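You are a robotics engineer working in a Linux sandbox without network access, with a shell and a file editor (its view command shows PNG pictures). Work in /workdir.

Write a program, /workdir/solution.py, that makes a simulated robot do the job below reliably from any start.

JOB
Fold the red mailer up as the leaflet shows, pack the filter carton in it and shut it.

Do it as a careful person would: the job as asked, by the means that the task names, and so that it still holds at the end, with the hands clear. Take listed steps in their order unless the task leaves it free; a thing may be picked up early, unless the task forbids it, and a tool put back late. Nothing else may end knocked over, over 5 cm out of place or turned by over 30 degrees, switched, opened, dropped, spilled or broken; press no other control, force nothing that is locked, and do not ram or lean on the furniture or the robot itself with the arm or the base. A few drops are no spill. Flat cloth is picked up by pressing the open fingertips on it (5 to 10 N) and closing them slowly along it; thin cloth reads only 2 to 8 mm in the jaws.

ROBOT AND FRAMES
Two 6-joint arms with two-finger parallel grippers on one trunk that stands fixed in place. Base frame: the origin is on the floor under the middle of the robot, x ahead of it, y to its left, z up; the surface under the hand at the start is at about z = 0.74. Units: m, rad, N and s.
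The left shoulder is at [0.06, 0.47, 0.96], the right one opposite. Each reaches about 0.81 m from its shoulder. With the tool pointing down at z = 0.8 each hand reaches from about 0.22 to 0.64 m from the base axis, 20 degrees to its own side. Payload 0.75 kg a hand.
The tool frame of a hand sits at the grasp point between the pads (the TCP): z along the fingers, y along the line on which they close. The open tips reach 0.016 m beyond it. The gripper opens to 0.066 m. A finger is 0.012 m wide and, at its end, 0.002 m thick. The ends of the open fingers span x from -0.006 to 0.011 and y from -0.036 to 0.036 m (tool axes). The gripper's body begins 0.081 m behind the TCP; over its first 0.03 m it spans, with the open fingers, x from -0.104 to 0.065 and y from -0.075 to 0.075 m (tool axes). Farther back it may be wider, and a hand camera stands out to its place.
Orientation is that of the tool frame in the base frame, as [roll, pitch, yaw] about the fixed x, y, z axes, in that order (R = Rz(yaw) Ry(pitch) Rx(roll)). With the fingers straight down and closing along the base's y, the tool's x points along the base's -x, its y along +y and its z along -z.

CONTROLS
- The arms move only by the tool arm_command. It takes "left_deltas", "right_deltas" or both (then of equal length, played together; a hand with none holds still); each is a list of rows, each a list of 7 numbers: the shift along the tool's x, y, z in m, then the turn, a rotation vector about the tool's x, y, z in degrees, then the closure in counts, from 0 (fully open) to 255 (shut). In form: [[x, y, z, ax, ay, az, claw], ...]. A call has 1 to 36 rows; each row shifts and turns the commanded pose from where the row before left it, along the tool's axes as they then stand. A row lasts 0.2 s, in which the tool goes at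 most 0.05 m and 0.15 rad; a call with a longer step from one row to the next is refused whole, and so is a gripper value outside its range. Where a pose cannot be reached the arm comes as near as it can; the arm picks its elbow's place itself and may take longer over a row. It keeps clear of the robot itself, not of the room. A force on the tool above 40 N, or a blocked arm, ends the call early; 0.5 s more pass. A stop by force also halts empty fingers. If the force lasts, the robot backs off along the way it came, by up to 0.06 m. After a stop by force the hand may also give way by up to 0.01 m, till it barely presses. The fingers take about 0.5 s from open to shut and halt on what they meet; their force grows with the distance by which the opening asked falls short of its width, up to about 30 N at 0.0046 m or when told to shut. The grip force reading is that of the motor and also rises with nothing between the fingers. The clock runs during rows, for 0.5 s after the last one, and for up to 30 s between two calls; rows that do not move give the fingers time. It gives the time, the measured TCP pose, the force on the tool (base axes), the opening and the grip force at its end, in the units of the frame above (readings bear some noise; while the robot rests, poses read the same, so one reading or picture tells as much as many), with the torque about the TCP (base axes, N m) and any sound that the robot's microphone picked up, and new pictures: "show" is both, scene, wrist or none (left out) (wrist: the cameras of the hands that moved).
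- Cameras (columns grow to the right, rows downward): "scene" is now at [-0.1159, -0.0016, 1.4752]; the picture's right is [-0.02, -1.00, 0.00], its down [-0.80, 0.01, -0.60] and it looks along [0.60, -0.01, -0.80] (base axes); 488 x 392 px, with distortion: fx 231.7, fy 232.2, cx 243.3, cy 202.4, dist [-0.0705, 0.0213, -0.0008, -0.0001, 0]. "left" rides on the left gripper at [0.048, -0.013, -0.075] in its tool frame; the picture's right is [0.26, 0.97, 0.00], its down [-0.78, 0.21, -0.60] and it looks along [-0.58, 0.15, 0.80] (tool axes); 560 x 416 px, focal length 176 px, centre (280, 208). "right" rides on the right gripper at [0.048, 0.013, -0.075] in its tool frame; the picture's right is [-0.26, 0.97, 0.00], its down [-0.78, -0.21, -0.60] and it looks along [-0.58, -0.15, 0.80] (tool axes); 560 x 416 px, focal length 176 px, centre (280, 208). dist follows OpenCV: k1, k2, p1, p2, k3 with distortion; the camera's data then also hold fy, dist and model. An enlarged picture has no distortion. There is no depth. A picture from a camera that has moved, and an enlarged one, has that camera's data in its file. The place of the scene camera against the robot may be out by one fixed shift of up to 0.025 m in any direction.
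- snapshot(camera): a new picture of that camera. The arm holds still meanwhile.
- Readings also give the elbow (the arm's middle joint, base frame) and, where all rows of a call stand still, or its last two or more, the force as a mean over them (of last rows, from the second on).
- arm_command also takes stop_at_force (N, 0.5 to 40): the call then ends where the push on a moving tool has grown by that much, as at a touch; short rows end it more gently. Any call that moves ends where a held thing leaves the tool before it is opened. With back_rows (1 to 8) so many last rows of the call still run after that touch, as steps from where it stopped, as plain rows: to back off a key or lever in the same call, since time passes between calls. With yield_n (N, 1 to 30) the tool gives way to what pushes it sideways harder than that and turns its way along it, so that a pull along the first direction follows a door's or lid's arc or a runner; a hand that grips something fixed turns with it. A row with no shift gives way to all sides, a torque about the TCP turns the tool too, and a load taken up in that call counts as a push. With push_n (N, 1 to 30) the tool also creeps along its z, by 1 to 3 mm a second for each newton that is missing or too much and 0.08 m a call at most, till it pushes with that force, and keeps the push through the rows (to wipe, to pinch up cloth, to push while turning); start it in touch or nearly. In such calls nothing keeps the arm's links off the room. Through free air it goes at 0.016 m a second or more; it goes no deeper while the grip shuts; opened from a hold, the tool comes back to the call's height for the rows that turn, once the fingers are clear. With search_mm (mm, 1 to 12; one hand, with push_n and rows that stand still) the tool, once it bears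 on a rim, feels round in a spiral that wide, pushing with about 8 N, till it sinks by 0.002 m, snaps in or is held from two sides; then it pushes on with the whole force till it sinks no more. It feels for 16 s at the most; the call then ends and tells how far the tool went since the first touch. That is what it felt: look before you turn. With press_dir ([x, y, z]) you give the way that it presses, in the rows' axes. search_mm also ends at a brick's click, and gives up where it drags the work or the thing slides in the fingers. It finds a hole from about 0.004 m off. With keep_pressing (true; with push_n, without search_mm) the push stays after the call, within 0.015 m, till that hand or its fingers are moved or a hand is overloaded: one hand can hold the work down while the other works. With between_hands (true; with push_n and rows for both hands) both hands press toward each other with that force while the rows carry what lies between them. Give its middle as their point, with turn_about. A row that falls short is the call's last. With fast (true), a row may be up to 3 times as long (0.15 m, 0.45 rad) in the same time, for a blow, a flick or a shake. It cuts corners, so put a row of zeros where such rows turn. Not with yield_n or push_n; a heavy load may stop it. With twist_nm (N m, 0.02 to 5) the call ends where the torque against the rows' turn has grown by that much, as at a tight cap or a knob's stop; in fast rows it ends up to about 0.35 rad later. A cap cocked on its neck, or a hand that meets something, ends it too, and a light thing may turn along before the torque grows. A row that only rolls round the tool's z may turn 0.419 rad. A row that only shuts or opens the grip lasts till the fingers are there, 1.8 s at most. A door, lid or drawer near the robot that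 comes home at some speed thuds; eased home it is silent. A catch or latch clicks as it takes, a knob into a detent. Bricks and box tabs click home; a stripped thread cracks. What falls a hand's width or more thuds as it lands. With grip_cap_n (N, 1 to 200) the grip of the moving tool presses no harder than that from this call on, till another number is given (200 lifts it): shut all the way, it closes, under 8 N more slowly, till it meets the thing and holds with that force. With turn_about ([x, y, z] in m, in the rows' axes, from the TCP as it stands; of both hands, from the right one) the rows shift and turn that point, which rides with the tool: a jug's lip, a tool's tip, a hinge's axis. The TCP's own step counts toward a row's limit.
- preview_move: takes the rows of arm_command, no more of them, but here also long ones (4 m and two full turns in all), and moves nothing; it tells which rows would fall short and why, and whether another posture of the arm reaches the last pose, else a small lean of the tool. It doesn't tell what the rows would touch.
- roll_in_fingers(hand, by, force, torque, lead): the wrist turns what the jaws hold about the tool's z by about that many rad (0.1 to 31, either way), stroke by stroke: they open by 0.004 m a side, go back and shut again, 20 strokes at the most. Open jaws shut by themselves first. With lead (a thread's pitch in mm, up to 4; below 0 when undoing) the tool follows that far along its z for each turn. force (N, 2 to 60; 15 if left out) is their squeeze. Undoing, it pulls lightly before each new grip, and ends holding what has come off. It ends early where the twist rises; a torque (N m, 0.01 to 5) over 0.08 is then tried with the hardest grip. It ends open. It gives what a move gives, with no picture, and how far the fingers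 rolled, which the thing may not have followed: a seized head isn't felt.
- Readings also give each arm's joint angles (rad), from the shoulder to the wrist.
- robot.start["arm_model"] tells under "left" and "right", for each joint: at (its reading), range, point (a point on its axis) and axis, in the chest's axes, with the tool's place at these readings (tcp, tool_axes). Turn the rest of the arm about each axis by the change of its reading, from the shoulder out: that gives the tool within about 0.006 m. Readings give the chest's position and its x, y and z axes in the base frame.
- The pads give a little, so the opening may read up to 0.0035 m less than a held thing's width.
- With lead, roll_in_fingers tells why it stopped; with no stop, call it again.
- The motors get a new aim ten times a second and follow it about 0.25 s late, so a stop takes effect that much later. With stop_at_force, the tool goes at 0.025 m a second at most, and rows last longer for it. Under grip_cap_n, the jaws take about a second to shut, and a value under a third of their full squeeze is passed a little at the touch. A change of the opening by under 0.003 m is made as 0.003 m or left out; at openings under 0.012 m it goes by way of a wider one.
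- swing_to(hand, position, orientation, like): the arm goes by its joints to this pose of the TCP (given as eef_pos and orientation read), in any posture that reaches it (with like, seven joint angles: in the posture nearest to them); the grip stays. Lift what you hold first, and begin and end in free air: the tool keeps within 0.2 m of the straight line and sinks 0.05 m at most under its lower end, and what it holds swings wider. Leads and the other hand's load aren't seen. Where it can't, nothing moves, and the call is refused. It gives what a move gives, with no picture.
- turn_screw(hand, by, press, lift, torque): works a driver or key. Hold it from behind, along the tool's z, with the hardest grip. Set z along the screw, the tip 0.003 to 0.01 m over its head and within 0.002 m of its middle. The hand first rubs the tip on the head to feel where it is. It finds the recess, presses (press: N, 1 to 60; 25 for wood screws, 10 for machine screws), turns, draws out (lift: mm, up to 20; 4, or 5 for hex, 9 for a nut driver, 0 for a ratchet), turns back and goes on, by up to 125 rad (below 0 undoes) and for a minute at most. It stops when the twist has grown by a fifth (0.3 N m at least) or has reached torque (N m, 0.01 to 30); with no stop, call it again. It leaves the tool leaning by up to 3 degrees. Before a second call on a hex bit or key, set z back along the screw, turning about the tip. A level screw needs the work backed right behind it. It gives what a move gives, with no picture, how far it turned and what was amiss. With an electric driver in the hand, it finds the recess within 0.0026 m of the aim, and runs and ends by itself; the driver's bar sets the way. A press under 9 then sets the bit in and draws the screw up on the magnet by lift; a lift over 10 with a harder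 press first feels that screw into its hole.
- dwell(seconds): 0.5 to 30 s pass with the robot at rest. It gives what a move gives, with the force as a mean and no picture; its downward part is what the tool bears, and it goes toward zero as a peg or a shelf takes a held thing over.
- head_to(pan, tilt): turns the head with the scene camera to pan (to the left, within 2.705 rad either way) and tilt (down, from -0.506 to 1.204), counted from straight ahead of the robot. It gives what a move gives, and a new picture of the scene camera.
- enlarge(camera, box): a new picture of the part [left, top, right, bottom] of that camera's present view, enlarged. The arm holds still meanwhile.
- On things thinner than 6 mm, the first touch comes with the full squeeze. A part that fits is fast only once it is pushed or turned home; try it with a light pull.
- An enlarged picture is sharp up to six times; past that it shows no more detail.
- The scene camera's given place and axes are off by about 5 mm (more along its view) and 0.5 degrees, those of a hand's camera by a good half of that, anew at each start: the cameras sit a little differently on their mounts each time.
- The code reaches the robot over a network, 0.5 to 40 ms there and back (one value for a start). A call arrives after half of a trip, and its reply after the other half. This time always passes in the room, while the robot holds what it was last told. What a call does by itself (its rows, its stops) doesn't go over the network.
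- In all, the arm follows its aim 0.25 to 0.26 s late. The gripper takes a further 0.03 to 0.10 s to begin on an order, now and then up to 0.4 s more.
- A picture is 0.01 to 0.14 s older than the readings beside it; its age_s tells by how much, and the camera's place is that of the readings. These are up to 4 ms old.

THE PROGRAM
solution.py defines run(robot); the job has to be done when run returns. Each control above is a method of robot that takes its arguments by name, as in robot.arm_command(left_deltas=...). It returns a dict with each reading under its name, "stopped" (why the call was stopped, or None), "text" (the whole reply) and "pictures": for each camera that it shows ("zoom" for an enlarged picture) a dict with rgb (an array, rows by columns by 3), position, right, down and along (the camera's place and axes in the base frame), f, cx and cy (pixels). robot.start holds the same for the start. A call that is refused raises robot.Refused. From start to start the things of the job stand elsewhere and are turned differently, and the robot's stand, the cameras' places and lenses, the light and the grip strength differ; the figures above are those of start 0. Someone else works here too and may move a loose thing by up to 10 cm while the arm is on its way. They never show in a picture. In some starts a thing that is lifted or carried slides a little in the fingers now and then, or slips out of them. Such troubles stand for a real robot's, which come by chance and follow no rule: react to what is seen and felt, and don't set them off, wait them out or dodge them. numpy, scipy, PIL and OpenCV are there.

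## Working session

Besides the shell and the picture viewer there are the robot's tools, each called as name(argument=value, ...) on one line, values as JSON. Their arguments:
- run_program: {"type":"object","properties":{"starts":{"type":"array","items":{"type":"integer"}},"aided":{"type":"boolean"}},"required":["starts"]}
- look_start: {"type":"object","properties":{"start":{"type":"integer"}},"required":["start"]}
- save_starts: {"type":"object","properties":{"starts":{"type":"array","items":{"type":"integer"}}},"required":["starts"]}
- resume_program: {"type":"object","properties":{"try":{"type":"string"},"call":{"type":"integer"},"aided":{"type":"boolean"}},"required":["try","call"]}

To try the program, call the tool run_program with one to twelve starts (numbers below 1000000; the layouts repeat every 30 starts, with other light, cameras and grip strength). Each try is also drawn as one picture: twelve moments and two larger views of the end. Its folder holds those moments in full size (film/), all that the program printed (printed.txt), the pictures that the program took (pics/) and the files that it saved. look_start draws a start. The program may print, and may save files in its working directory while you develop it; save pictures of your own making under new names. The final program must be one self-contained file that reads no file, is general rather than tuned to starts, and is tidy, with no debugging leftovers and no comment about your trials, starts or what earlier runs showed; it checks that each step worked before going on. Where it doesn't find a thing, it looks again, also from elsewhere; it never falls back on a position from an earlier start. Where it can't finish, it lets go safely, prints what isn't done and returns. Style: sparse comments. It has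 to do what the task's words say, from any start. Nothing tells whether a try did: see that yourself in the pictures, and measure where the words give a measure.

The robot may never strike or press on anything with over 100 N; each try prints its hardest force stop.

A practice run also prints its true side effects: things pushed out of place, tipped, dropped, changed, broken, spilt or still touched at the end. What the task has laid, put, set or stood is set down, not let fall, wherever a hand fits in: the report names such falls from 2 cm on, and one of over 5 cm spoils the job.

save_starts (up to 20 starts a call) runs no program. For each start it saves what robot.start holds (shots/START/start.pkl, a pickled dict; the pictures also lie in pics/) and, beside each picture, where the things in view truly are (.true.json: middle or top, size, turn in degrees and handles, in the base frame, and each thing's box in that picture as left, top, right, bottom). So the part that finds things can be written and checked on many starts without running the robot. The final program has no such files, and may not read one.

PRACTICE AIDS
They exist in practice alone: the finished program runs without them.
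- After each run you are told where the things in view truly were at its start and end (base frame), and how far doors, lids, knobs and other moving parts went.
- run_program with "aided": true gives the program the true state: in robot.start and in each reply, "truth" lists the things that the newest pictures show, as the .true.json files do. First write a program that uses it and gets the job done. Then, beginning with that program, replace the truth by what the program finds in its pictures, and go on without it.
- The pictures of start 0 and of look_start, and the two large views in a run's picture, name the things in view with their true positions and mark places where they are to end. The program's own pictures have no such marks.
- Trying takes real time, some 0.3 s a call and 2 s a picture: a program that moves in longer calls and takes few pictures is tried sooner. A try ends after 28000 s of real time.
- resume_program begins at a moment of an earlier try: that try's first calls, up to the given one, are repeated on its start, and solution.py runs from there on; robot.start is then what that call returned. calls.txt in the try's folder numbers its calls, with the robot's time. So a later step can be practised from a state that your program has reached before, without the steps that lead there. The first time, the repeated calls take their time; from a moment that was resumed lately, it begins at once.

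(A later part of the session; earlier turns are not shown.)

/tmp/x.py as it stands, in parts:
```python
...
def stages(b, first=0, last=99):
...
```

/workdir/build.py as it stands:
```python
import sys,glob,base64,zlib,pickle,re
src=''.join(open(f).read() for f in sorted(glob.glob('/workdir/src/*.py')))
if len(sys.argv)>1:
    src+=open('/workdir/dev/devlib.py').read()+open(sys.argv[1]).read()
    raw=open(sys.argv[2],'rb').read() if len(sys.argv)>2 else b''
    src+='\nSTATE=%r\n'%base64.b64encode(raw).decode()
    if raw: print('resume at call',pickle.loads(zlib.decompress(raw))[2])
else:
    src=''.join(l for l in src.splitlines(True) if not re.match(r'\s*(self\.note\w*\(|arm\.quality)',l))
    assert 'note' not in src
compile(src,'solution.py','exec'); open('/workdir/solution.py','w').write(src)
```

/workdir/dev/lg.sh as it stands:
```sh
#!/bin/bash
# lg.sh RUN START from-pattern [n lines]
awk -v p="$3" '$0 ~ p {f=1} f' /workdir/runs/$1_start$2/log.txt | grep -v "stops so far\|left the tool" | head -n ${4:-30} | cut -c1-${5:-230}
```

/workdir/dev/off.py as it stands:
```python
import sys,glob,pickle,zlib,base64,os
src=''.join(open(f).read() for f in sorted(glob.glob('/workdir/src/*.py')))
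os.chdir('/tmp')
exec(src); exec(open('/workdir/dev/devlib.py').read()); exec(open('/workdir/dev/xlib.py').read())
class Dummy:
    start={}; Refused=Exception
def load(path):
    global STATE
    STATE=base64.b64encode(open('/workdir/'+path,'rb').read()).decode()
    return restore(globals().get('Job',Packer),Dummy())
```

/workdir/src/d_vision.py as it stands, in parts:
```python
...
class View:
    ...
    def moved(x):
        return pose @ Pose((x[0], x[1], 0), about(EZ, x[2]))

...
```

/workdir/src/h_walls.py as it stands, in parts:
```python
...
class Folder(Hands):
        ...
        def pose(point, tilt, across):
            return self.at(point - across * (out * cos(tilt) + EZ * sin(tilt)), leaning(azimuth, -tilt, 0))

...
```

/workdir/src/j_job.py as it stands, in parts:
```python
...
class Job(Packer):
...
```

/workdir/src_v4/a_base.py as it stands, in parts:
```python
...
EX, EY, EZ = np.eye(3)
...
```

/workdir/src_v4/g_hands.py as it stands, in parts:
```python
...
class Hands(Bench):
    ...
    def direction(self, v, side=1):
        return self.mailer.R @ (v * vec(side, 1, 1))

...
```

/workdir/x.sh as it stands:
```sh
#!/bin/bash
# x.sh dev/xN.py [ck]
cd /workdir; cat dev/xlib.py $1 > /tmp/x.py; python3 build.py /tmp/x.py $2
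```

resume_program(try="058_start22", call=351, aided=true)

```text
start 22: the program ran to its end; ended at 927 s after 28 calls; force stops 0; side effects: none; picture: runs/061_start22/film.png
truly, at the start (base frame, m): red mailer middle [0.335, -0.034, 0.741], turned -96.0 degrees; filter carton middle [0.509, -0.244, 0.754], turned 13.0 degrees; red mailer inside top [0.339, -0.034, 0.743], turned -96.0 degrees; red mailer left outer wall middle [0.347, 0.08, 0.741], turned to -0.0 degrees (shut 90.0, open 0.0); red mailer left wall top middle [0.35, 0.11, 0.741], turned to -0.0 degrees (shut 90.0, open 0.0); red mailer left back ear middle [0.422, 0.065, 0.741], turned to 0.0 degrees (shut 90.0, open 0.0); red mailer left front ear middle [0.27, 0.081, 0.741], turned to -0.0 degrees (shut 90.0, open 0.0); red mailer back wall middle [0.413, -0.042, 0.741], turned to -0.0 degrees (shut 90.0, open 0.0); red mailer left inner wall middle [0.353, 0.139, 0.741], turned to -0.0 degrees (shut 90.0, open 0.0); red mailer front wall middle [0.258, -0.026, 0.741], turned to 0.0 degrees (shut 90.0, open 0.0); red mailer left lid wing middle [0.499, 0.046, 0.741], turned to 0.0 degrees (shut 90.0, open 0.0); red mailer lid middle [0.489, -0.05, 0.741], turned to -0.0 degrees (shut 90.0, open 0.0); red mailer right outer wall middle [0.323, -0.148, 0.741], turned to -0.0 degrees (shut 90.0, open 0.0); red mailer right back ear middle [0.4, -0.148, 0.741], turned to 0.0 degrees (shut 90.0, open 0.0); red mailer right front ear middle [0.248, -0.133, 0.741], turned to -0.0 degrees (shut 90.0, open 0.0); red mailer right inner wall middle [0.317, -0.207, 0.741], turned to -0.0 degrees (shut 90.0, open 0.0)
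truly, at the end (base frame, m): red mailer middle [0.385, 0.008, 0.741], turned -88.0 degrees; red mailer inside top [0.389, 0.009, 0.743], turned -88.0 degrees; red mailer left wall top middle [0.381, 0.094, 0.795], turned to 83.6 degrees (shut 90.0, open 0.0); red mailer right wall top middle [0.388, -0.077, 0.795], turned to 82.4 degrees (shut 90.0, open 0.0); red mailer left front ear middle [0.352, 0.092, 0.767], turned to 89.4 degrees (shut 90.0, open 0.0); red mailer left outer wall middle [0.381, 0.097, 0.768], turned to 89.5 degrees (shut 90.0, open 0.0); red mailer right front ear middle [0.359, -0.078, 0.767], turned to 89.4 degrees (shut 90.0, open 0.0); red mailer left inner wall middle [0.382, 0.09, 0.77], turned to 95.5 degrees (shut 90.0, open 0.0); red mailer left lid wing middle [0.383, 0.086, 0.773], turned to 89.6 degrees (shut 90.0, open 0.0); red mailer right outer wall middle [0.389, -0.08, 0.768], turned to 89.5 degrees (shut 90.0, open 0.0); red mailer right inner wall middle [0.388, -0.073, 0.77], turned to 96.8 degrees (shut 90.0, open 0.0); red mailer right lid wing middle [0.389, -0.069, 0.773], turned to 89.2 degrees (shut 90.0, open 0.0); red mailer left back ear middle [0.41, 0.095, 0.766], turned to 89.4 degrees (shut 90.0, open 0.0); hair towel middle [0.426, 0.526, 0.763], its own corners [[0.406, 0.517, 0.745], [0.532, 0.429, 0.748], [0.517, 0.61, 0.745], [0.315, 0.662, 0.745]], 33% lying open; red mailer lid middle [0.385, 0.008, 0.792], turned to 91.5 degrees (shut 90.0, open 0.0); red mailer front wall middle [0.333, 0.006, 0.768], turned to 89.3 degrees (shut 90.0, open 0.0)
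truly, parts that move: red mailer left outer wall turns from 90 (shut) to 0 (open) degrees: -0 at the start, -0.1 to 90.3 on the way, 89.5 at the end; red mailer left wall top turns from 90 (shut) to 0 (open) degrees: -0 at the start, -0.1 to 92.4 on the way, 83.6 at the end; red mailer left back ear turns from 90 (shut) to 0 (open) degrees: 0 at the start, -14.2 to 146.9 on the way, 89.4 at the end; red mailer left front ear turns from 90 (shut) to 0 (open) degrees: -0 at the start, -0 to 89.4 on the way, 89.4 at the end; red mailer back wall turns from 90 (shut) to 0 (open) degrees: -0 at the start, -0 to 142.9 on the way, 91.2 at the end; red mailer left inner wall turns from 90 (shut) to 0 (open) degrees: -0 at the start, -0 to 95.5 on the way, 95.5 at the end; red mailer front wall turns from 90 (shut) to 0 (open) degrees: 0 at the start, 0 to 92.7 on the way, 89.3 at the end; red mailer left lid wing turns from 90 (shut) to 0 (open) degrees: 0 at the start, 0 to 150.3 on the way, 89.6 at the end
stages done; robot s 926.7
```

```bash
cd /workdir && dev/lg.sh 061 22 'stage 9' 40 220
```

```text
#### stage 9 shut the lid
[351] == to shut the lid  | d[-0.2 -0.8] 1 z1 t0 
[357] lid (2, np.float64(61.802781119129556), 0, 26, 44, 1) r [ -0.7  44.7 171.8] err[-0.7  0.  -0.6] rot[ 0.1 -0.  -0.1] F[ 3.6 -3.3  0.9] w43.7 | d[-0.2 -0.8] 1 z1 t0 lid=1 tuck=66
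[358] lid (8, 80, 0, 22, 44, 3) r [  0.1  31.4 157.1] err[ 0.1  1.3 -1.3] rot[-0.1 -0.4 -0.1] F[0.2 0.1 2.6] w43.7 | d[-0.2 -0.8] 1 z1 t0 back=90 lid=6 tuck=84
[359] lid (16, 100, 0, 18, 44, 4) r [  0.3  16.6 137.2] err[ 0.3 -2.3 -2.6] rot[-0.6 -0.5  0.2] F[ 3.  -4.6  3. ] w43.9 | d[-0.2 -0.8] 1 z1 t0 back=92 lid=15 tuck=104
[360] lid (16, 100, 0, 18, 32, 4) r [  1.8  14.1 138.2] err[ 1.8  1.3 -1.7] rot[-0.2 -0.4  0.1] F[-7.1  7.2  1.3] w32.6 | d[0.8 0.2] 1 z2 t0 lid=13 tuck=106
[361] lid (24, 112, 0, 15, 32, 4) r [  1.4   7.1 130.9] err[1.4 1.3 5.3] rot[0.6 0.5 0.2] F[ 3.9 -4.1  5.4] w33.4 | d[0.8 0.2] 1 z1 t0 lid=19 tuck=108
[362] lid (35, 116, 5, 12, 32, 4) r [  1.2  -3.1 118.7] err[1.2 1.6 6.5] rot[0.3 0.4 0.4] F[-5.7  4.3  6.3] w33.6 | d[0.8 0.2] 1 z1 t0 lid=29 tuck=113
[363] stop l [-10.3  57.7  35.2] err[-0.3  0.7 -0.8] rot[0.2 0.  0.5] F[-3.4 -2.6  2.5] w0.0 | d[0.8 0.2] 1 z1 t0 
[365] lid (50, 116, 18, 8, 32, 3) r [  0.5 -15.5  98.5] err[0.5 1.8 3.9] rot[0.1 0.4 0.1] F[-1.5  1.3  1.9] w33.1 | d[0.8 0.2] 1 z1 t0 lid=45 tuck=120
[366] lid (62, 116, 28, 5, 32, 3) r [ -0.6 -23.5  81.4] err[-0.6  0.3  2.9] rot[-0.3  0.4 -0.1] F[-0.9 -1.6  5.8] w33.6 | d[0.8 0.2] 1 z1 t0 lid=59
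[367] lid (71, 114, 34, 5, 32, 3) r [ -0.3 -28.9  66.2] err[-0.3 -1.7  0.7] rot[-0.5  0.3 -0.2] F[-1.1 -3.2  6. ] w33.6 | d[0.8 0.2] 1 z1 t0 lid=72 tuck=116
[367] stop l [-7.8 57.5 34.1] err[ 2.2  0.5 -1.9] rot[-0.2  0.1  0.4] F[-1.9  0.4  1.5] w0.0 | d[0.8 0.2] 1 z1 t0 
[368] lid (72, None, 15, 5, 38, 3) r [  1.8 -31.5  70.9] err[ 1.8 -1.1 -2.8] rot[-0.4 -0.2 -0.1] F[ 6.5 -4.5  1.3] w37.7 | d[ 0.8 -0.8] 1 z1 t0 tuck=102
[369] lid (74, None, 5, 5, 60, 3) r [  2.1 -40.4  71.7] err[ 2.1  2.2 -2.1] rot[ 0.1 -0.   0.2] F[ 7.1 -3.3  0.7] w60.0 | d[ 1.7 -2.8] 1 z1 t0 
[371] lid (82, None, 2, 5, 60, 3) r [  2.  -42.8  65.4] err[ 2.   2.3 -0.6] rot[ 0.1 -0.1 -0. ] F[ 7.5 -4.5  4.2] w59.8 | d[ 1.7 -2.8] 1 z1 t0 lid=79 tuck=99
[372] lid (92, None, 0, 5, 60, 5) r [  2.  -44.3  53.7] err[ 2.   1.9 -1.4] rot[ 0.2 -0.1 -0.1] F[ 6.3 -3.8  3.2] w59.8 | d[ 1.7 -2.8] 1 z1 t0 lid=91 tuck=89
[373] dwelt r [  1.6 -43.4  53.4] err[ 1.6  2.8 -1.8] rot[-0.  -0.1 -0.2] F[ 3.5 -2.   5. ] w59.5 | d[ 1.7 -2.8] 1 z1 t0 
[374] lid (92, None, 0, 5, 60, 0) r [  1.6 -43.4  53.8] err[ 1.6  2.8 -1.4] rot[-0.  -0.1 -0.2] F[ 6.6 -4.5  0.9] w59.5 | d[ 1.7 -2.8] 1 z1 t0 
[375] lid (90, None, 0, 5, 60, 0, 25) r [  1.5 -43.1  81.6] err[ 1.5  3.1 -0.9] rot[ 0.1  0.  -0.4] F[ 1.  -0.4 -2.9] w59.5 | d[ 1.7 -2.8] 1 z1 t0 
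[379] t927 SEEN [403.8   4.1] -88 h0.94 front=90 back=91 lid=91 tuck=87 Louter=90 Lwing=90 Router=90 Rwing=90 | off[ 0.2 -0.9] -0.2 
== checkpoint 9 at call 379, t=926.7
done: calls 379 real 85
```

```bash
cd /workdir && cat > dev/x2.py <<'EOF'
def experiment(b):
    plain = b.on_lid; seen = []
    def on_lid(*s):
        w = plain(*s)
        if s[0] >= 50 and 71 not in seen: w = w._replace(pose=w.pose.moved(b.direction(-EY * 13)))
        seen.append(s[0]); return w
    b.on_lid = on_lid
    stages(b, 9, 9)
EOF
./x.sh dev/x2.py runs/058_start22/ck_c351.pkl
```

```text
resume at call 351
```

resume_program(try="058_start22", call=351, aided=true)

```text
start 22: the program crashed; ended at 862 s after 0 calls; force stops 0; side effects: none; picture: runs/062_start22/film.png
truly, at the start (base frame, m): red mailer middle [0.335, -0.034, 0.741], turned -96.0 degrees; filter carton middle [0.509, -0.244, 0.754], turned 13.0 degrees; red mailer inside top [0.339, -0.034, 0.743], turned -96.0 degrees; red mailer left outer wall middle [0.347, 0.08, 0.741], turned to -0.0 degrees (shut 90.0, open 0.0); red mailer left wall top middle [0.35, 0.11, 0.741], turned to -0.0 degrees (shut 90.0, open 0.0); red mailer left back ear middle [0.422, 0.065, 0.741], turned to 0.0 degrees (shut 90.0, open 0.0); red mailer left front ear middle [0.27, 0.081, 0.741], turned to -0.0 degrees (shut 90.0, open 0.0); red mailer back wall middle [0.413, -0.042, 0.741], turned to -0.0 degrees (shut 90.0, open 0.0); red mailer left inner wall middle [0.353, 0.139, 0.741], turned to -0.0 degrees (shut 90.0, open 0.0); red mailer front wall middle [0.258, -0.026, 0.741], turned to 0.0 degrees (shut 90.0, open 0.0); red mailer left lid wing middle [0.499, 0.046, 0.741], turned to 0.0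 degrees (shut 90.0, open 0.0); red mailer lid middle [0.489, -0.05, 0.741], turned to -0.0 degrees (shut 90.0, open 0.0); red mailer right outer wall middle [0.323, -0.148, 0.741], turned to -0.0 degrees (shut 90.0, open 0.0); red mailer right back ear middle [0.4, -0.148, 0.741], turned to 0.0 degrees (shut 90.0, open 0.0); red mailer right front ear middle [0.248, -0.133, 0.741], turned to -0.0 degrees (shut 90.0, open 0.0); red mailer right inner wall middle [0.317, -0.207, 0.741], turned to -0.0 degrees (shut 90.0, open 0.0)
truly, at the end (base frame, m): red mailer middle [0.387, 0.01, 0.741], turned -88.0 degrees; filter carton middle [0.393, 0.013, 0.757], turned 1.0 degrees; red mailer inside top [0.391, 0.01, 0.743], turned -88.0 degrees; red mailer left lid wing middle [0.42, 0.088, 0.846], turned to 89.7 degrees (shut 90.0, open 0.0); red mailer left wall top middle [0.385, 0.095, 0.795], turned to 83.6 degrees (shut 90.0, open 0.0); red mailer right lid wing middle [0.424, -0.066, 0.846], turned to 89.3 degrees (shut 90.0, open 0.0); red mailer left front ear middle [0.355, 0.094, 0.767], turned to 89.4 degrees (shut 90.0, open 0.0); red mailer right wall top middle [0.389, -0.075, 0.795], turned to 82.3 degrees (shut 90.0, open 0.0); red mailer left outer wall middle [0.384, 0.098, 0.768], turned to 89.5 degrees (shut 90.0, open 0.0); red mailer right front ear middle [0.36, -0.076, 0.767], turned to 89.4 degrees (shut 90.0, open 0.0); red mailer left inner wall middle [0.385, 0.091, 0.77], turned to 95.5 degrees (shut 90.0, open 0.0); red mailer right outer wall middle [0.389, -0.079, 0.768], turned to 89.5 degrees (shut 90.0, open 0.0); red mailer right inner wall middle [0.389, -0.072, 0.77], turned to 96.8 degrees (shut 90.0, open 0.0); red mailer right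 back ear middle [0.419, -0.074, 0.767], turned to 89.4 degrees (shut 90.0, open 0.0); hair towel middle [0.426, 0.526, 0.763], its own corners [[0.406, 0.517, 0.745], [0.532, 0.429, 0.748], [0.517, 0.61, 0.745], [0.315, 0.662, 0.745]], 33% lying open; red mailer tuck flap middle [0.424, 0.011, 0.908], turned to 56.1 degrees (shut 90.0, open 0.0)
truly, parts that move: red mailer left outer wall turns from 90 (shut) to 0 (open) degrees: -0 at the start, -0 to 89.5 on the way, 89.5 at the end; red mailer left wall top turns from 90 (shut) to 0 (open) degrees: -0 at the start, -0 to 83.6 on the way, 83.6 at the end; red mailer left back ear turns from 90 (shut) to 0 (open) degrees: 0 at the start, 0 to 0 on the way, 0 at the end; red mailer left front ear turns from 90 (shut) to 0 (open) degrees: -0 at the start, -0 to 89.4 on the way, 89.4 at the end; red mailer back wall turns from 90 (shut) to 0 (open) degrees: -0 at the start, -0 to -0 on the way, -0 at the end; red mailer left inner wall turns from 90 (shut) to 0 (open) degrees: -0 at the start, -0 to 95.5 on the way, 95.5 at the end; red mailer front wall turns from 90 (shut) to 0 (open) degrees: 0 at the start, 0 to 0 on the way, 0 at the end; red mailer left lid wing turns from 90 (shut) to 0 (open) degrees: 0 at the start, 0 to 89.7 on the way, 89.7 at the end
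EXC
Traceback (most recent call last):
  File "solution.py", line 1774, in run
    log('done: calls', b.robot.n, 'real %.0f' % (time.time() - t0))
                       ^^^^^^^^^
AttributeError: 'NoneType' object has no attribute 'n'
```

```bash
cd /workdir && dev/lg.sh 062 22 'stop l' 40 220
```

```text
(no output)
```

```bash
cd /workdir && cat > dev/x2.py <<'EOF'
def experiment(b):
    plain = Job.on_lid; seen = []
    def on_lid(b, *s):
        w = plain(b, *s)
        if s[0] >= 50 and 71 not in seen: w = w._replace(pose=w.pose.moved(b.direction(-EY * 13)))
        seen.append(s[0]); return w
    Job.on_lid = on_lid
    stages(b, 9, 9)
EOF
./x.sh dev/x2.py runs/058_start22/ck_c351.pkl
```

```text
resume at call 351
```

resume_program(try="058_start22", call=351, aided=true)

```text
start 22: the program ran to its end; ended at 927 s after 28 calls; force stops 0; side effects: none; picture: runs/063_start22/film.png
truly, at the start (base frame, m): red mailer middle [0.335, -0.034, 0.741], turned -96.0 degrees; filter carton middle [0.509, -0.244, 0.754], turned 13.0 degrees; red mailer inside top [0.339, -0.034, 0.743], turned -96.0 degrees; red mailer left outer wall middle [0.347, 0.08, 0.741], turned to -0.0 degrees (shut 90.0, open 0.0); red mailer left wall top middle [0.35, 0.11, 0.741], turned to -0.0 degrees (shut 90.0, open 0.0); red mailer left back ear middle [0.422, 0.065, 0.741], turned to 0.0 degrees (shut 90.0, open 0.0); red mailer left front ear middle [0.27, 0.081, 0.741], turned to -0.0 degrees (shut 90.0, open 0.0); red mailer back wall middle [0.413, -0.042, 0.741], turned to -0.0 degrees (shut 90.0, open 0.0); red mailer left inner wall middle [0.353, 0.139, 0.741], turned to -0.0 degrees (shut 90.0, open 0.0); red mailer front wall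 middle [0.258, -0.026, 0.741], turned to 0.0 degrees (shut 90.0, open 0.0); red mailer left lid wing middle [0.499, 0.046, 0.741], turned to 0.0 degrees (shut 90.0, open 0.0); red mailer lid middle [0.489, -0.05, 0.741], turned to -0.0 degrees (shut 90.0, open 0.0); red mailer right outer wall middle [0.323, -0.148, 0.741], turned to -0.0 degrees (shut 90.0, open 0.0); red mailer right back ear middle [0.4, -0.148, 0.741], turned to 0.0 degrees (shut 90.0, open 0.0); red mailer right front ear middle [0.248, -0.133, 0.741], turned to -0.0 degrees (shut 90.0, open 0.0); red mailer right inner wall middle [0.317, -0.207, 0.741], turned to -0.0 degrees (shut 90.0, open 0.0)
truly, at the end (base frame, m): red mailer middle [0.385, 0.007, 0.741], turned -88.0 degrees; filter carton middle [0.391, 0.01, 0.757], turned 1.0 degrees; red mailer inside top [0.389, 0.007, 0.743], turned -88.0 degrees; red mailer left wall top middle [0.382, 0.092, 0.795], turned to 83.6 degrees (shut 90.0, open 0.0); red mailer right wall top middle [0.388, -0.079, 0.795], turned to 82.4 degrees (shut 90.0, open 0.0); red mailer left front ear middle [0.353, 0.091, 0.767], turned to 89.4 degrees (shut 90.0, open 0.0); red mailer right front ear middle [0.358, -0.079, 0.767], turned to 89.4 degrees (shut 90.0, open 0.0); red mailer left outer wall middle [0.382, 0.095, 0.768], turned to 89.5 degrees (shut 90.0, open 0.0); red mailer right outer wall middle [0.388, -0.082, 0.768], turned to 89.5 degrees (shut 90.0, open 0.0); red mailer left inner wall middle [0.382, 0.088, 0.77], turned to 95.5 degrees (shut 90.0, open 0.0); red mailer left lid wing middle [0.383, 0.084, 0.773], turned to 89.6 degrees (shut 90.0, open 0.0); red mailer right inner wall middle [0.388, -0.075, 0.77], turned to 96.8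 degrees (shut 90.0, open 0.0); red mailer right lid wing middle [0.388, -0.071, 0.773], turned to 89.2 degrees (shut 90.0, open 0.0); red mailer right back ear middle [0.416, -0.078, 0.766], turned to 89.4 degrees (shut 90.0, open 0.0); hair towel middle [0.426, 0.526, 0.763], its own corners [[0.406, 0.517, 0.745], [0.532, 0.429, 0.748], [0.517, 0.61, 0.745], [0.315, 0.662, 0.745]], 33% lying open; red mailer lid middle [0.386, 0.007, 0.792], turned to 91.5 degrees (shut 90.0, open 0.0)
truly, parts that move: red mailer left outer wall turns from 90 (shut) to 0 (open) degrees: -0 at the start, -0 to 89.5 on the way, 89.5 at the end; red mailer left wall top turns from 90 (shut) to 0 (open) degrees: -0 at the start, -0 to 83.6 on the way, 83.6 at the end; red mailer left back ear turns from 90 (shut) to 0 (open) degrees: 0 at the start, 0 to 0 on the way, 0 at the end; red mailer left front ear turns from 90 (shut) to 0 (open) degrees: -0 at the start, -0 to 89.4 on the way, 89.4 at the end; red mailer back wall turns from 90 (shut) to 0 (open) degrees: -0 at the start, -0 to 91.5 on the way, 91.2 at the end; red mailer left inner wall turns from 90 (shut) to 0 (open) degrees: -0 at the start, -0 to 95.5 on the way, 95.5 at the end; red mailer front wall turns from 90 (shut) to 0 (open) degrees: 0 at the start, 0 to 89.6 on the way, 89.3 at the end; red mailer left lid wing turns from 90 (shut) to 0 (open) degrees: 0 at the start, 0 to 89.7 on the way, 89.6 at the end
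stages done; robot s 926.7
```

```bash
cd /workdir && dev/lg.sh 063 22 'stop l' 40 220
```

```text
[363] stop l [-9.9 56.5 34.9] err[ 0.1 -0.5 -1.1] rot[0.  0.1 0.4] F[-3.5 -5.1  2.2] w0.0 | d[ 2.7 -1.9] 1 z1 t0 
[365] lid (50, 116, 18, 8, 32, 3) r [  2.  -25.7  94.5] err[ 2.   4.7 -0.1] rot[ 0.5 -0.2 -0.3] F[-7.1  5.1  0.8] w33.1 | d[ 2.7 -3.9] 1 z2 t0 lid=51 tuck=113
[366] lid (62, 116, 28, 5, 32, 3) r [  1.6 -32.8  79.7] err[1.6 4.  1.3] rot[-0.3  0.2 -0.2] F[-1.   1.6  3.9] w32.9 | d[ 2.7 -3.9] 1 z1 t0 lid=62 tuck=111
[367] lid (71, 114, 34, 5, 32, 3) r [  1.6 -37.2  65.4] err[ 1.6  3.  -0.1] rot[-0.1 -0.1 -0.5] F[-0.7  0.6  4.1] w32.9 | d[ 3.7 -3.9] 1 z1 t0 lid=73 tuck=108
[367] stop l [-7.3 55.7 34.1] err[ 2.7 -1.3 -1.9] rot[ 0.1 -0.1  0. ] F[-2.1 -3.2  2. ] w0.0 | d[ 3.7 -3.9] 1 z1 t0 
[368] lid (72, None, 15, 5, 38, 3) r [  1.  -32.2  69.3] err[ 1.  -1.7 -4.4] rot[-0.4 -0.3 -0.1] F[ 8.3 -5.2  1.1] w38.2 | d[ 2.7 -1.9] 1 z1 t0 lid=72 tuck=102
[369] lid (74, None, 5, 5, 60, 3) r [  2.3 -40.3  70.9] err[ 2.3  2.4 -2.9] rot[ 0.2 -0.3 -0. ] F[ 7.  -4.9  1.6] w60.5 | d[ 3.7 -2.9] 1 z1 t0 
[371] lid (82, None, 2, 5, 60, 3) r [  2.1 -42.4  65.1] err[ 2.1  2.7 -1. ] rot[ 0.3 -0.1 -0.3] F[ 6.8 -3.4  3.1] w60.2 | d[ 3.7 -2.9] 1 z1 t0 lid=79 tuck=99
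[372] lid (92, None, 0, 5, 60, 5) r [  2.  -43.9  53.4] err[ 2.   2.3 -1.7] rot[ 0.3 -0.2 -0. ] F[ 6.1 -4.2  2.8] w60.5 | d[ 3.7 -2.9] 1 z1 t0 lid=91 tuck=88
[373] dwelt r [  1.6 -43.4  53.3] err[ 1.6  2.8 -1.8] rot[-0.  -0.3 -0.1] F[ 4.3 -1.5  6.5] w60.0 | d[ 2.7 -2.9] 1 z1 t0 
[374] lid (92, None, 0, 5, 60, 0) r [  1.6 -43.4  53.7] err[ 1.6  2.8 -1.4] rot[-0.  -0.3 -0.1] F[ 6.4 -4.3  0.1] w60.2 | d[ 2.7 -2.9] 1 z1 t0 
[375] lid (90, None, 0, 5, 60, 0, 25) r [  1.3 -42.8  81.9] err[ 1.3  3.3 -0.6] rot[ 0.1 -0.2 -0.3] F[ 0.5 -0.6 -2.8] w60.2 | d[ 2.7 -2.9] 1 z1 t0 
[379] t927 SEEN [403.8   2.4] -88 h0.93 front=90 back=91 lid=91 tuck=86 Louter=90 Lwing=90 Router=90 Rwing=90 | off[-0.5 -1. ] 0.4 
== checkpoint 9 at call 379, t=926.7
done: calls 379 real 62
```

```bash
cd /workdir && cat > dev/x2.py <<'EOF'
def experiment(b):
    plain = Job.on_lid; seen = []
    def on_lid(b, *s):
        if s[0] >= 50 and 71 not in seen: w = plain(b, s[0], 98, *s[2:4], 40, *s[5:])
        else: w = plain(b, *s)
        seen.append(s[0]); return w
    Job.on_lid = on_lid
    stages(b, 9, 9)
EOF
./x.sh dev/x2.py runs/058_start22/ck_c351.pkl
```

```text
resume at call 351
```

resume_program(try="058_start22", call=351, aided=true)

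```text
start 22: the program ran to its end; ended at 926 s after 28 calls; force stops 0; side effects: none; picture: runs/064_start22/film.png
truly, at the start (base frame, m): red mailer middle [0.335, -0.034, 0.741], turned -96.0 degrees; filter carton middle [0.509, -0.244, 0.754], turned 13.0 degrees; red mailer inside top [0.339, -0.034, 0.743], turned -96.0 degrees; red mailer left outer wall middle [0.347, 0.08, 0.741], turned to -0.0 degrees (shut 90.0, open 0.0); red mailer left wall top middle [0.35, 0.11, 0.741], turned to -0.0 degrees (shut 90.0, open 0.0); red mailer left back ear middle [0.422, 0.065, 0.741], turned to 0.0 degrees (shut 90.0, open 0.0); red mailer left front ear middle [0.27, 0.081, 0.741], turned to -0.0 degrees (shut 90.0, open 0.0); red mailer back wall middle [0.413, -0.042, 0.741], turned to -0.0 degrees (shut 90.0, open 0.0); red mailer left inner wall middle [0.353, 0.139, 0.741], turned to -0.0 degrees (shut 90.0, open 0.0); red mailer front wall middle [0.258, -0.026, 0.741], turned to 0.0 degrees (shut 90.0, open 0.0); red mailer left lid wing middle [0.499, 0.046, 0.741], turned to 0.0 degrees (shut 90.0, open 0.0); red mailer lid middle [0.489, -0.05, 0.741], turned to -0.0 degrees (shut 90.0, open 0.0); red mailer right outer wall middle [0.323, -0.148, 0.741], turned to -0.0 degrees (shut 90.0, open 0.0); red mailer right back ear middle [0.4, -0.148, 0.741], turned to 0.0 degrees (shut 90.0, open 0.0); red mailer right front ear middle [0.248, -0.133, 0.741], turned to -0.0 degrees (shut 90.0, open 0.0); red mailer right inner wall middle [0.317, -0.207, 0.741], turned to -0.0 degrees (shut 90.0, open 0.0)
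truly, at the end (base frame, m): red mailer middle [0.382, 0.008, 0.741], turned -89.0 degrees; filter carton middle [0.389, 0.011, 0.757], turned 1.0 degrees; red mailer inside top [0.386, 0.008, 0.743], turned -89.0 degrees; red mailer left wall top middle [0.38, 0.093, 0.795], turned to 83.6 degrees (shut 90.0, open 0.0); red mailer right wall top middle [0.384, -0.077, 0.795], turned to 82.4 degrees (shut 90.0, open 0.0); red mailer left front ear middle [0.351, 0.093, 0.767], turned to 89.4 degrees (shut 90.0, open 0.0); red mailer left outer wall middle [0.38, 0.097, 0.768], turned to 89.5 degrees (shut 90.0, open 0.0); red mailer right front ear middle [0.355, -0.078, 0.767], turned to 89.4 degrees (shut 90.0, open 0.0); red mailer left inner wall middle [0.38, 0.09, 0.77], turned to 95.5 degrees (shut 90.0, open 0.0); red mailer left lid wing middle [0.381, 0.085, 0.773], turned to 89.6 degrees (shut 90.0, open 0.0); red mailer right outer wall middle [0.385, -0.08, 0.768], turned to 89.5 degrees (shut 90.0, open 0.0); red mailer right inner wall middle [0.384, -0.073, 0.77], turned to 96.8 degrees (shut 90.0, open 0.0); red mailer right lid wing middle [0.385, -0.069, 0.773], turned to 89.2 degrees (shut 90.0, open 0.0); red mailer right back ear middle [0.413, -0.076, 0.766], turned to 89.4 degrees (shut 90.0, open 0.0); hair towel middle [0.426, 0.526, 0.763], its own corners [[0.406, 0.517, 0.745], [0.532, 0.429, 0.748], [0.517, 0.61, 0.745], [0.315, 0.662, 0.745]], 33% lying open; red mailer lid middle [0.383, 0.008, 0.792], turned to 91.3 degrees (shut 90.0, open 0.0)
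truly, parts that move: red mailer left outer wall turns from 90 (shut) to 0 (open) degrees: -0 at the start, -0 to 89.5 on the way, 89.5 at the end; red mailer left wall top turns from 90 (shut) to 0 (open) degrees: -0 at the start, -0 to 83.6 on the way, 83.6 at the end; red mailer left back ear turns from 90 (shut) to 0 (open) degrees: 0 at the start, 0 to 0 on the way, 0 at the end; red mailer left front ear turns from 90 (shut) to 0 (open) degrees: -0 at the start, -0 to 89.4 on the way, 89.4 at the end; red mailer back wall turns from 90 (shut) to 0 (open) degrees: -0 at the start, -0 to 91.5 on the way, 91.3 at the end; red mailer left inner wall turns from 90 (shut) to 0 (open) degrees: -0 at the start, -0 to 95.5 on the way, 95.5 at the end; red mailer front wall turns from 90 (shut) to 0 (open) degrees: 0 at the start, 0 to 89.6 on the way, 89.1 at the end; red mailer left lid wing turns from 90 (shut) to 0 (open) degrees: 0 at the start, 0 to 89.7 on the way, 89.6 at the end
stages done; robot s 925.8
```

```bash
cd /workdir && dev/lg.sh 064 22 'stop l' 40 220
```

```text
[363] stop l [-9.8 56.5 34.8] err[ 0.2 -0.5 -1.2] rot[-0.   0.1  0.1] F[-3.9 -3.7  2.7] w0.0 | d[ 0.8 -0.8] 1 z1 t0 
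[365] lid (50, 116, 18, 8, 32, 3) r [  1.3 -18.9 100.6] err[1.3 3.7 0.3] rot[ 0.1 -0.2 -0.4] F[-7.1  5.4  1.1] w41.3 | d[ 1.7 -1.8] -0 z2 t0 lid=42 tuck=110
[366] lid (62, 116, 28, 5, 32, 3) r [  0.7 -28.3  83.7] err[0.7 1.8 0.8] rot[-0.2  0.2 -0.4] F[-0.3 -0.7  5.4] w41.0 | d[ 1.7 -1.8] 1 z1 t0 lid=56 tuck=108
[367] lid (71, 114, 34, 5, 32, 3) r [  0.3 -33.8  68.2] err[ 0.3 -0.9 -0.6] rot[-0.2  0.4 -0.5] F[-0.2 -2.4  4.3] w41.0 | d[ 1.7 -1.8] 1 z1 t0 lid=68 tuck=104
[367] stop l [-7.7 55.5 34.2] err[ 2.3 -1.5 -1.8] rot[-0.  -0.1  0.1] F[-0.8  0.   2.5] w0.0 | d[ 1.7 -1.8] 1 z1 t0 
[368] lid (72, None, 15, 5, 38, 3) r [ -1.5 -32.   73.6] err[-1.5 -1.6 -0.1] rot[ 0.  -0.2  0.1] F[ 7.5 -5.9  3. ] w36.5 | d[ 0.7 -1.8] -0 z1 t0 
[369] lid (74, None, 5, 5, 60, 3) r [  1.3 -39.5  72.7] err[ 1.3  3.2 -1. ] rot[ 0.5  0.1 -0. ] F[ 7.  -2.9  1.4] w60.7 | d[ 1.7 -4.8] -0 z1 t0 
[371] lid (82, None, 2, 5, 60, 3) r [  1.5 -42.   66.8] err[1.5 3.1 0.8] rot[ 0.5  0.1 -0.3] F[ 7.1 -3.5  2.5] w60.7 | d[ 1.7 -4.8] -0 z1 t0 lid=77 tuck=100
[372] lid (92, None, 0, 5, 60, 5) r [  1.3 -43.7  55.2] err[1.3 2.5 0. ] rot[ 0.3 -0.3 -0.2] F[ 6.4 -4.6  3.3] w60.7 | d[ 1.6 -5.8] -0 z1 t0 lid=89 tuck=90
[373] dwelt r [  1.2 -43.6  53.3] err[ 1.2  2.6 -1.8] rot[ 0.  -0.4 -0.3] F[ 2.9 -2.1  4.7] w60.5 | d[ 1.6 -5.8] -0 z1 t0 lid=91 tuck=88
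[374] lid (92, None, 0, 5, 60, 0) r [  1.2 -43.7  53.4] err[ 1.2  2.5 -1.7] rot[-0.1 -0.4 -0.3] F[ 0.7 -0.2  2.3] w60.5 | d[ 1.6 -5.8] -0 z1 t0 
[375] lid (90, None, 0, 5, 60, 0, 25) r [  1.2 -43.3  81.5] err[ 1.2  2.9 -1. ] rot[-0.  -0.3 -0.6] F[ 0.6 -0.1 -3.3] w60.5 | d[ 1.6 -5.8] -0 z1 t0 
[379] t926 SEEN [401.3   4.2] -89 h0.93 front=90 back=91 lid=91 tuck=88 Louter=90 Lwing=90 Router=90 Rwing=90 | off[ 0.3 -1.5] -0.3 
== checkpoint 9 at call 379, t=925.8
done: calls 379 real 60
```

```bash
cd /workdir && sed -i 's/s\[0\], 98, \*s\[2:4\], 40/s[0], 82, *s[2:4], 46/' dev/x2.py && ./x.sh dev/x2.py runs/058_start22/ck_c351.pkl
```

```text
resume at call 351
```

resume_program(try="058_start22", call=351, aided=true)

```text
start 22: the program ran to its end; ended at 956 s after 42 calls; force stops 0; side effects: none; picture: runs/065_start22/film.png
truly, at the start (base frame, m): red mailer middle [0.335, -0.034, 0.741], turned -96.0 degrees; filter carton middle [0.509, -0.244, 0.754], turned 13.0 degrees; red mailer inside top [0.339, -0.034, 0.743], turned -96.0 degrees; red mailer left outer wall middle [0.347, 0.08, 0.741], turned to -0.0 degrees (shut 90.0, open 0.0); red mailer left wall top middle [0.35, 0.11, 0.741], turned to -0.0 degrees (shut 90.0, open 0.0); red mailer left back ear middle [0.422, 0.065, 0.741], turned to 0.0 degrees (shut 90.0, open 0.0); red mailer left front ear middle [0.27, 0.081, 0.741], turned to -0.0 degrees (shut 90.0, open 0.0); red mailer back wall middle [0.413, -0.042, 0.741], turned to -0.0 degrees (shut 90.0, open 0.0); red mailer left inner wall middle [0.353, 0.139, 0.741], turned to -0.0 degrees (shut 90.0, open 0.0); red mailer front wall middle [0.258, -0.026, 0.741], turned to 0.0 degrees (shut 90.0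, open 0.0); red mailer left lid wing middle [0.499, 0.046, 0.741], turned to 0.0 degrees (shut 90.0, open 0.0); red mailer lid middle [0.489, -0.05, 0.741], turned to -0.0 degrees (shut 90.0, open 0.0); red mailer right outer wall middle [0.323, -0.148, 0.741], turned to -0.0 degrees (shut 90.0, open 0.0); red mailer right back ear middle [0.4, -0.148, 0.741], turned to 0.0 degrees (shut 90.0, open 0.0); red mailer right front ear middle [0.248, -0.133, 0.741], turned to -0.0 degrees (shut 90.0, open 0.0); red mailer right inner wall middle [0.317, -0.207, 0.741], turned to -0.0 degrees (shut 90.0, open 0.0)
truly, at the end (base frame, m): red mailer middle [0.428, 0.016, 0.741], turned -85.0 degrees; filter carton middle [0.437, 0.019, 0.757], turned 3.0 degrees; red mailer inside top [0.432, 0.016, 0.743], turned -85.0 degrees; red mailer left lid wing middle [0.442, 0.095, 0.839], turned to 89.5 degrees (shut 90.0, open 0.0); red mailer left wall top middle [0.421, 0.101, 0.795], turned to 83.6 degrees (shut 90.0, open 0.0); red mailer left front ear middle [0.392, 0.098, 0.767], turned to 89.4 degrees (shut 90.0, open 0.0); red mailer left outer wall middle [0.421, 0.104, 0.768], turned to 89.5 degrees (shut 90.0, open 0.0); red mailer left inner wall middle [0.422, 0.097, 0.77], turned to 95.5 degrees (shut 90.0, open 0.0); red mailer right lid wing middle [0.455, -0.059, 0.839], turned to 89.2 degrees (shut 90.0, open 0.0); red mailer right wall top middle [0.435, -0.069, 0.795], turned to 82.4 degrees (shut 90.0, open 0.0); red mailer right front ear middle [0.406, -0.071, 0.767], turned to 89.4 degrees (shut 90.0, open 0.0); hair towel middle [0.426, 0.526, 0.763], its own corners [[0.406, 0.517, 0.745], [0.532, 0.429, 0.748], [0.517, 0.61, 0.745], [0.315, 0.662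, 0.745]], 33% lying open; red mailer right outer wall middle [0.436, -0.072, 0.768], turned to 89.5 degrees (shut 90.0, open 0.0); red mailer tuck flap middle [0.433, 0.016, 0.895], turned to 65.9 degrees (shut 90.0, open 0.0); red mailer right inner wall middle [0.435, -0.065, 0.77], turned to 96.8 degrees (shut 90.0, open 0.0); red mailer right back ear middle [0.464, -0.066, 0.766], turned to 89.4 degrees (shut 90.0, open 0.0)
truly, parts that move: red mailer left outer wall turns from 90 (shut) to 0 (open) degrees: -0 at the start, -0 to 89.5 on the way, 89.5 at the end; red mailer left wall top turns from 90 (shut) to 0 (open) degrees: -0 at the start, -0 to 83.6 on the way, 83.6 at the end; red mailer left back ear turns from 90 (shut) to 0 (open) degrees: 0 at the start, 0 to 0 on the way, 0 at the end; red mailer left front ear turns from 90 (shut) to 0 (open) degrees: -0 at the start, -0 to 89.4 on the way, 89.4 at the end; red mailer back wall turns from 90 (shut) to 0 (open) degrees: -0 at the start, -0 to 91.5 on the way, 90.3 at the end; red mailer left inner wall turns from 90 (shut) to 0 (open) degrees: -0 at the start, -0 to 95.5 on the way, 95.5 at the end; red mailer front wall turns from 90 (shut) to 0 (open) degrees: 0 at the start, 0 to 89.7 on the way, 89.7 at the end; red mailer left lid wing turns from 90 (shut) to 0 (open) degrees: 0 at the start, 0 to 89.7 on the way, 89.5 at the end
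Broke off trying to shut the lid: the right arm cannot reach where it has to go
Broke off trying to shut the lid: the right arm cannot reach where it has to go
GAVE UP 9 shut the lid the robot did not manage to shut the lid
```

```bash
cd /workdir && dev/lg.sh 065 22 'stop l' 40 220
```

```text
[363] stop l [-9.9 56.9 34.8] err[ 0.1 -0.1 -1.2] rot[-0.   0.1  0.1] F[-3.5 -4.6  2.1] w0.0 | d[ 1.8 -0.8] 1 z1 t0 
   JUMP 365 red mailer [0.387, 0.008, 0.741] -88.0 -> [0.353, 0.006, 0.741] -89.0 0 hands [[0.4404, 0.031, 0.7789], [0.3577, 0.0065, 0.8618]]
   JUMP 365 filter carton [0.393, 0.01, 0.757] 1.0 -> [0.362, 0.009, 0.757] 1.0 0 hands [[0.4404, 0.031, 0.7789], [0.3577, 0.0065, 0.8618]]
[365] lid (50, 116, 18, 8, 32, 3) r [  3.4 -23.6 103.3] err[ 3.4  2.8 -4.2] rot[-0.2 -0.7  0.2] F[-7.1  4.9 -0.8] w46.3 | d[  2.9 -34.9] -0 z1 t0 lid=17 tuck=66
   JUMP 366 red mailer [0.353, 0.006, 0.741] -89.0 -> [0.339, 0.006, 0.741] -88.0 0 hands [[0.4403, 0.0309, 0.7788], [0.3451, 0.0068, 0.8436]]
   JUMP 366 filter carton [0.362, 0.009, 0.757] 1.0 -> [0.348, 0.009, 0.757] 2.0 0 hands [[0.4403, 0.0309, 0.7788], [0.3451, 0.0068, 0.8436]]
[366] lid (62, 116, 28, 5, 32, 3) r [  2.3 -33.1  87.9] err[ 2.3  2.1 -1.1] rot[-0.3  0.  -0.4] F[-2.   1.6  2. ] w46.3 | d[  2.6 -48.9] 1 z1 t0 lid=19
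[367] lid (71, 114, 34, 5, 32, 3) r [  1.8 -35.5  77. ] err[1.8 3.3 3.1] rot[-0.1  0.3 -0.6] F[-0.2 -0.3  7.4] w47.8 | d[  1.6 -49.8] 1 z1 t0 lid=26 tuck=67
[367] stop l [-7.  55.  34.2] err[ 3.  -2.  -1.8] rot[ 0.1 -0.1  0.1] F[-1.1 -2.1  2.1] w0.0 | d[  1.6 -49.8] 1 z1 t0 
[368] lid (72, None, 15, 5, 38, 3) r [  1.  -28.5  74.3] err[1.  1.9 0.6] rot[0.4 0.  0.2] F[ 6.8 -3.7  3.4] w38.9 | d[  1.4 -54.8] 2 z1 t0 lid=13 tuck=78
[369] lid (74, None, 5, 5, 60, 3) r [  2.1 -40.7  71.3] err[ 2.1  2.  -2.4] rot[ 0.2 -0.1  0.1] F[ 6.1 -3.9  1.5] w60.2 | d[  2.4 -56.9] 2 z1 t0 lid=15 tuck=73
[371] lid (82, None, 2, 5, 60, 3) r [  1.3 -40.4  69.3] err[1.3 4.7 3.3] rot[ 0.6  0.3 -0.3] F[ 6.7 -3.3  6.7] w60.7 | d[  2.4 -56.9] 3 z1 t0 tuck=77
[372] lid (92, None, 0, 5, 60, 5) r [  1.1 -39.4  63.3] err[1.1 6.7 8.1] rot[1.3 0.5 0.1] F[ 7.6 -3.3 10.7] w61.2 | d[  3.4 -57.9] 3 z1 t0 lid=14 tuck=94
[373] dwelt r [  0.8 -39.3  63.3] err[0.8 6.9 8.1] rot[1.  0.2 0.1] F[ 3.6 -0.1 13.3] w61.2 | d[  2.4 -57.9] 3 z1 t0 
[374] lid (92, None, 0, 5, 60, 0) r [  0.8 -39.3  63.4] err[0.8 6.8 8.3] rot[0.9 0.3 0.1] F[ 3.8 -2.2  7.4] w61.2 | d[  2.4 -57.9] 3 z1 t0 
[376] lid (90, None, 0, 5, 60, 0, 25) r [  1.9 -43.1  81.4] err[ 1.9  3.1 -1.1] rot[ 0.  -0.3 -0.3] F[-4.1  2.5 -2. ] w60.0 | d[  3.3 -60.9] 3 z1 t0 lid=12 tuck=66
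[380] t928 SEEN [314.4  -3.1] -84 h0.78 front=90 back=86 tuck=63 Louter=90 Lwing=91 Router=90 Rwing=92 | off[-0.4 22.7] 0.5 TRUE back=90 TRUE lid=9 TRUE tuck=52
   JUMP 383 red mailer [0.319, 0.004, 0.741] -84.0 -> [0.331, 0.006, 0.741] -82.0 0 hands [[0.2877, 0.3053, 0.9482], [0.2446, -0.0428, 0.7976]]
[384] gripped r [ 37.7 -53.6  36.1] err[-2.3 -2.2  0.8] rot[0.3 0.2 0.2] F[-2.4 -0.6  4.1] w6.0 | d[-1.3 34.8] 2 z1 t0 back=90 lid=23 tuck=104
   JUMP 385 red mailer [0.331, 0.006, 0.741] -82.0 -> [0.427, 0.016, 0.741] -85.0 0 hands [[0.2875, 0.3053, 0.9483], [0.3381, -0.0243, 0.7969]]
   JUMP 385 filter carton [0.34, 0.009, 0.757] 7.0 -> [0.436, 0.019, 0.757] 3.0 0 hands [[0.2875, 0.3053, 0.9483], [0.3381, -0.0243, 0.7969]]
[385] steered r [28.6 41.  37.1] err[-0.4  1.6  1.7] rot[ 0.5 -0.   0.2] F[ 5.4 -6.3  3.6] w0.5 | d[ -1.9 131.3] -1 z1 t0 lid=22 tuck=103
[387] t940 SEEN [446.8  12. ] -85 h0.62 front=90 back=93 lid=4 tuck=62 Louter=90 Lwing=90 Router=90 Rwing=92 | off[-0.2 -1. ] 0.5 TRUE lid=14 TRUE tuck=66
[389] t944 SEEN [446.5  12.4] 95 h0.85 front=90 back=93 lid=7 tuck=64 Louter=89 Lwing=91 Router=91 Rwing=93 | off[-0.3  0.8] -179.6 TRUE lid=14
[389] stopped: the right arm cannot reach where it has to go  | d[-0.3  0.8] -180 z1 t0 lid=14 tuck=66
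[392] t955 SEEN [446.7  12.7] 95 h0.79 front=90 back=94 lid=6 tuck=65 Louter=89 Lwing=93 Router=91 Rwing=95 | off[-0.6  0.9] -179.6 TRUE back=90 TRUE lid=14 TRUE Rwing=89
[392] stopped: the right arm cannot reach where it has to go  | d[-0.6  0.9] -180 z1 t0 
[393] t955 SEEN [446.6  12.7] 95 h0.75 front=90 back=94 lid=6 tuck=65 Louter=89 Lwing=94 Router=91 Rwing=98 | off[-0.6  0.9] -179.6 TRUE back=90 TRUE lid=14 TRUE Lwing=90 TRUE Rwing=89
GAVE UP the robot did not manage to shut the lid
== checkpoint fail at call 393, t=954.6
done: calls 393 real 102
```

```bash
cd /workdir && grep -h "carton in the box" runs/05[468]_start*/log.txt | cut -c1-80 | awk '{print $6,$7,$8,$9,$10,$11}' | sort | uniq | head -70 | column -c 200; cat dev/pic.py; ls runs/057_start35/pics | tail -30 | tr '\n' ' '
```

```text
exec(open('/workdir/dev/off.py').read())
import json
from PIL import Image
def pic(path):
    d=json.load(open('/workdir/'+path+'.json')); d['rgb']=np.array(Image.open('/workdir/'+path+'.png').convert('RGB')); return d
def eye_of(run):
    zs=sorted(glob.glob('/workdir/'+run+'/pics/*_zoom.png'))[:2]
    a,c=(View(pic(z[9:-4])) for z in zs)
    middle=vec(400,0,TABLE)
    score,pose=search_mailer(a,{},middle,np.arange(-180,180,4),280)
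    pose,_=blank_from_camera(c,pose,(16,12,8,6))
    eye,fit=camera_from_blank(c,pose,np.r_[[25]*3,np.radians([1.5]*3)],(10,8,5,3,3,3))
    return eye,pose
322_zoom.json 322_zoom.png 346_zoom.json 346_zoom.png 347_zoom.json 347_zoom.png 348_zoom.json 348_zoom.png 349_zoom.json 349_zoom.png 351_zoom.json 351_zoom.png 362_zoom.json 362_zoom.png 363_zoom.json 363_zoom.png 365_zoom.json 365_zoom.png 371_zoom.json 371_zoom.png 373_zoom.json 373_zoom.png 374_zoom.json 374_zoom.png 375_zoom.json 375_zoom.png 376_left.json 376_left.png 378_right.json 378_right.png bash: column: command not found
```

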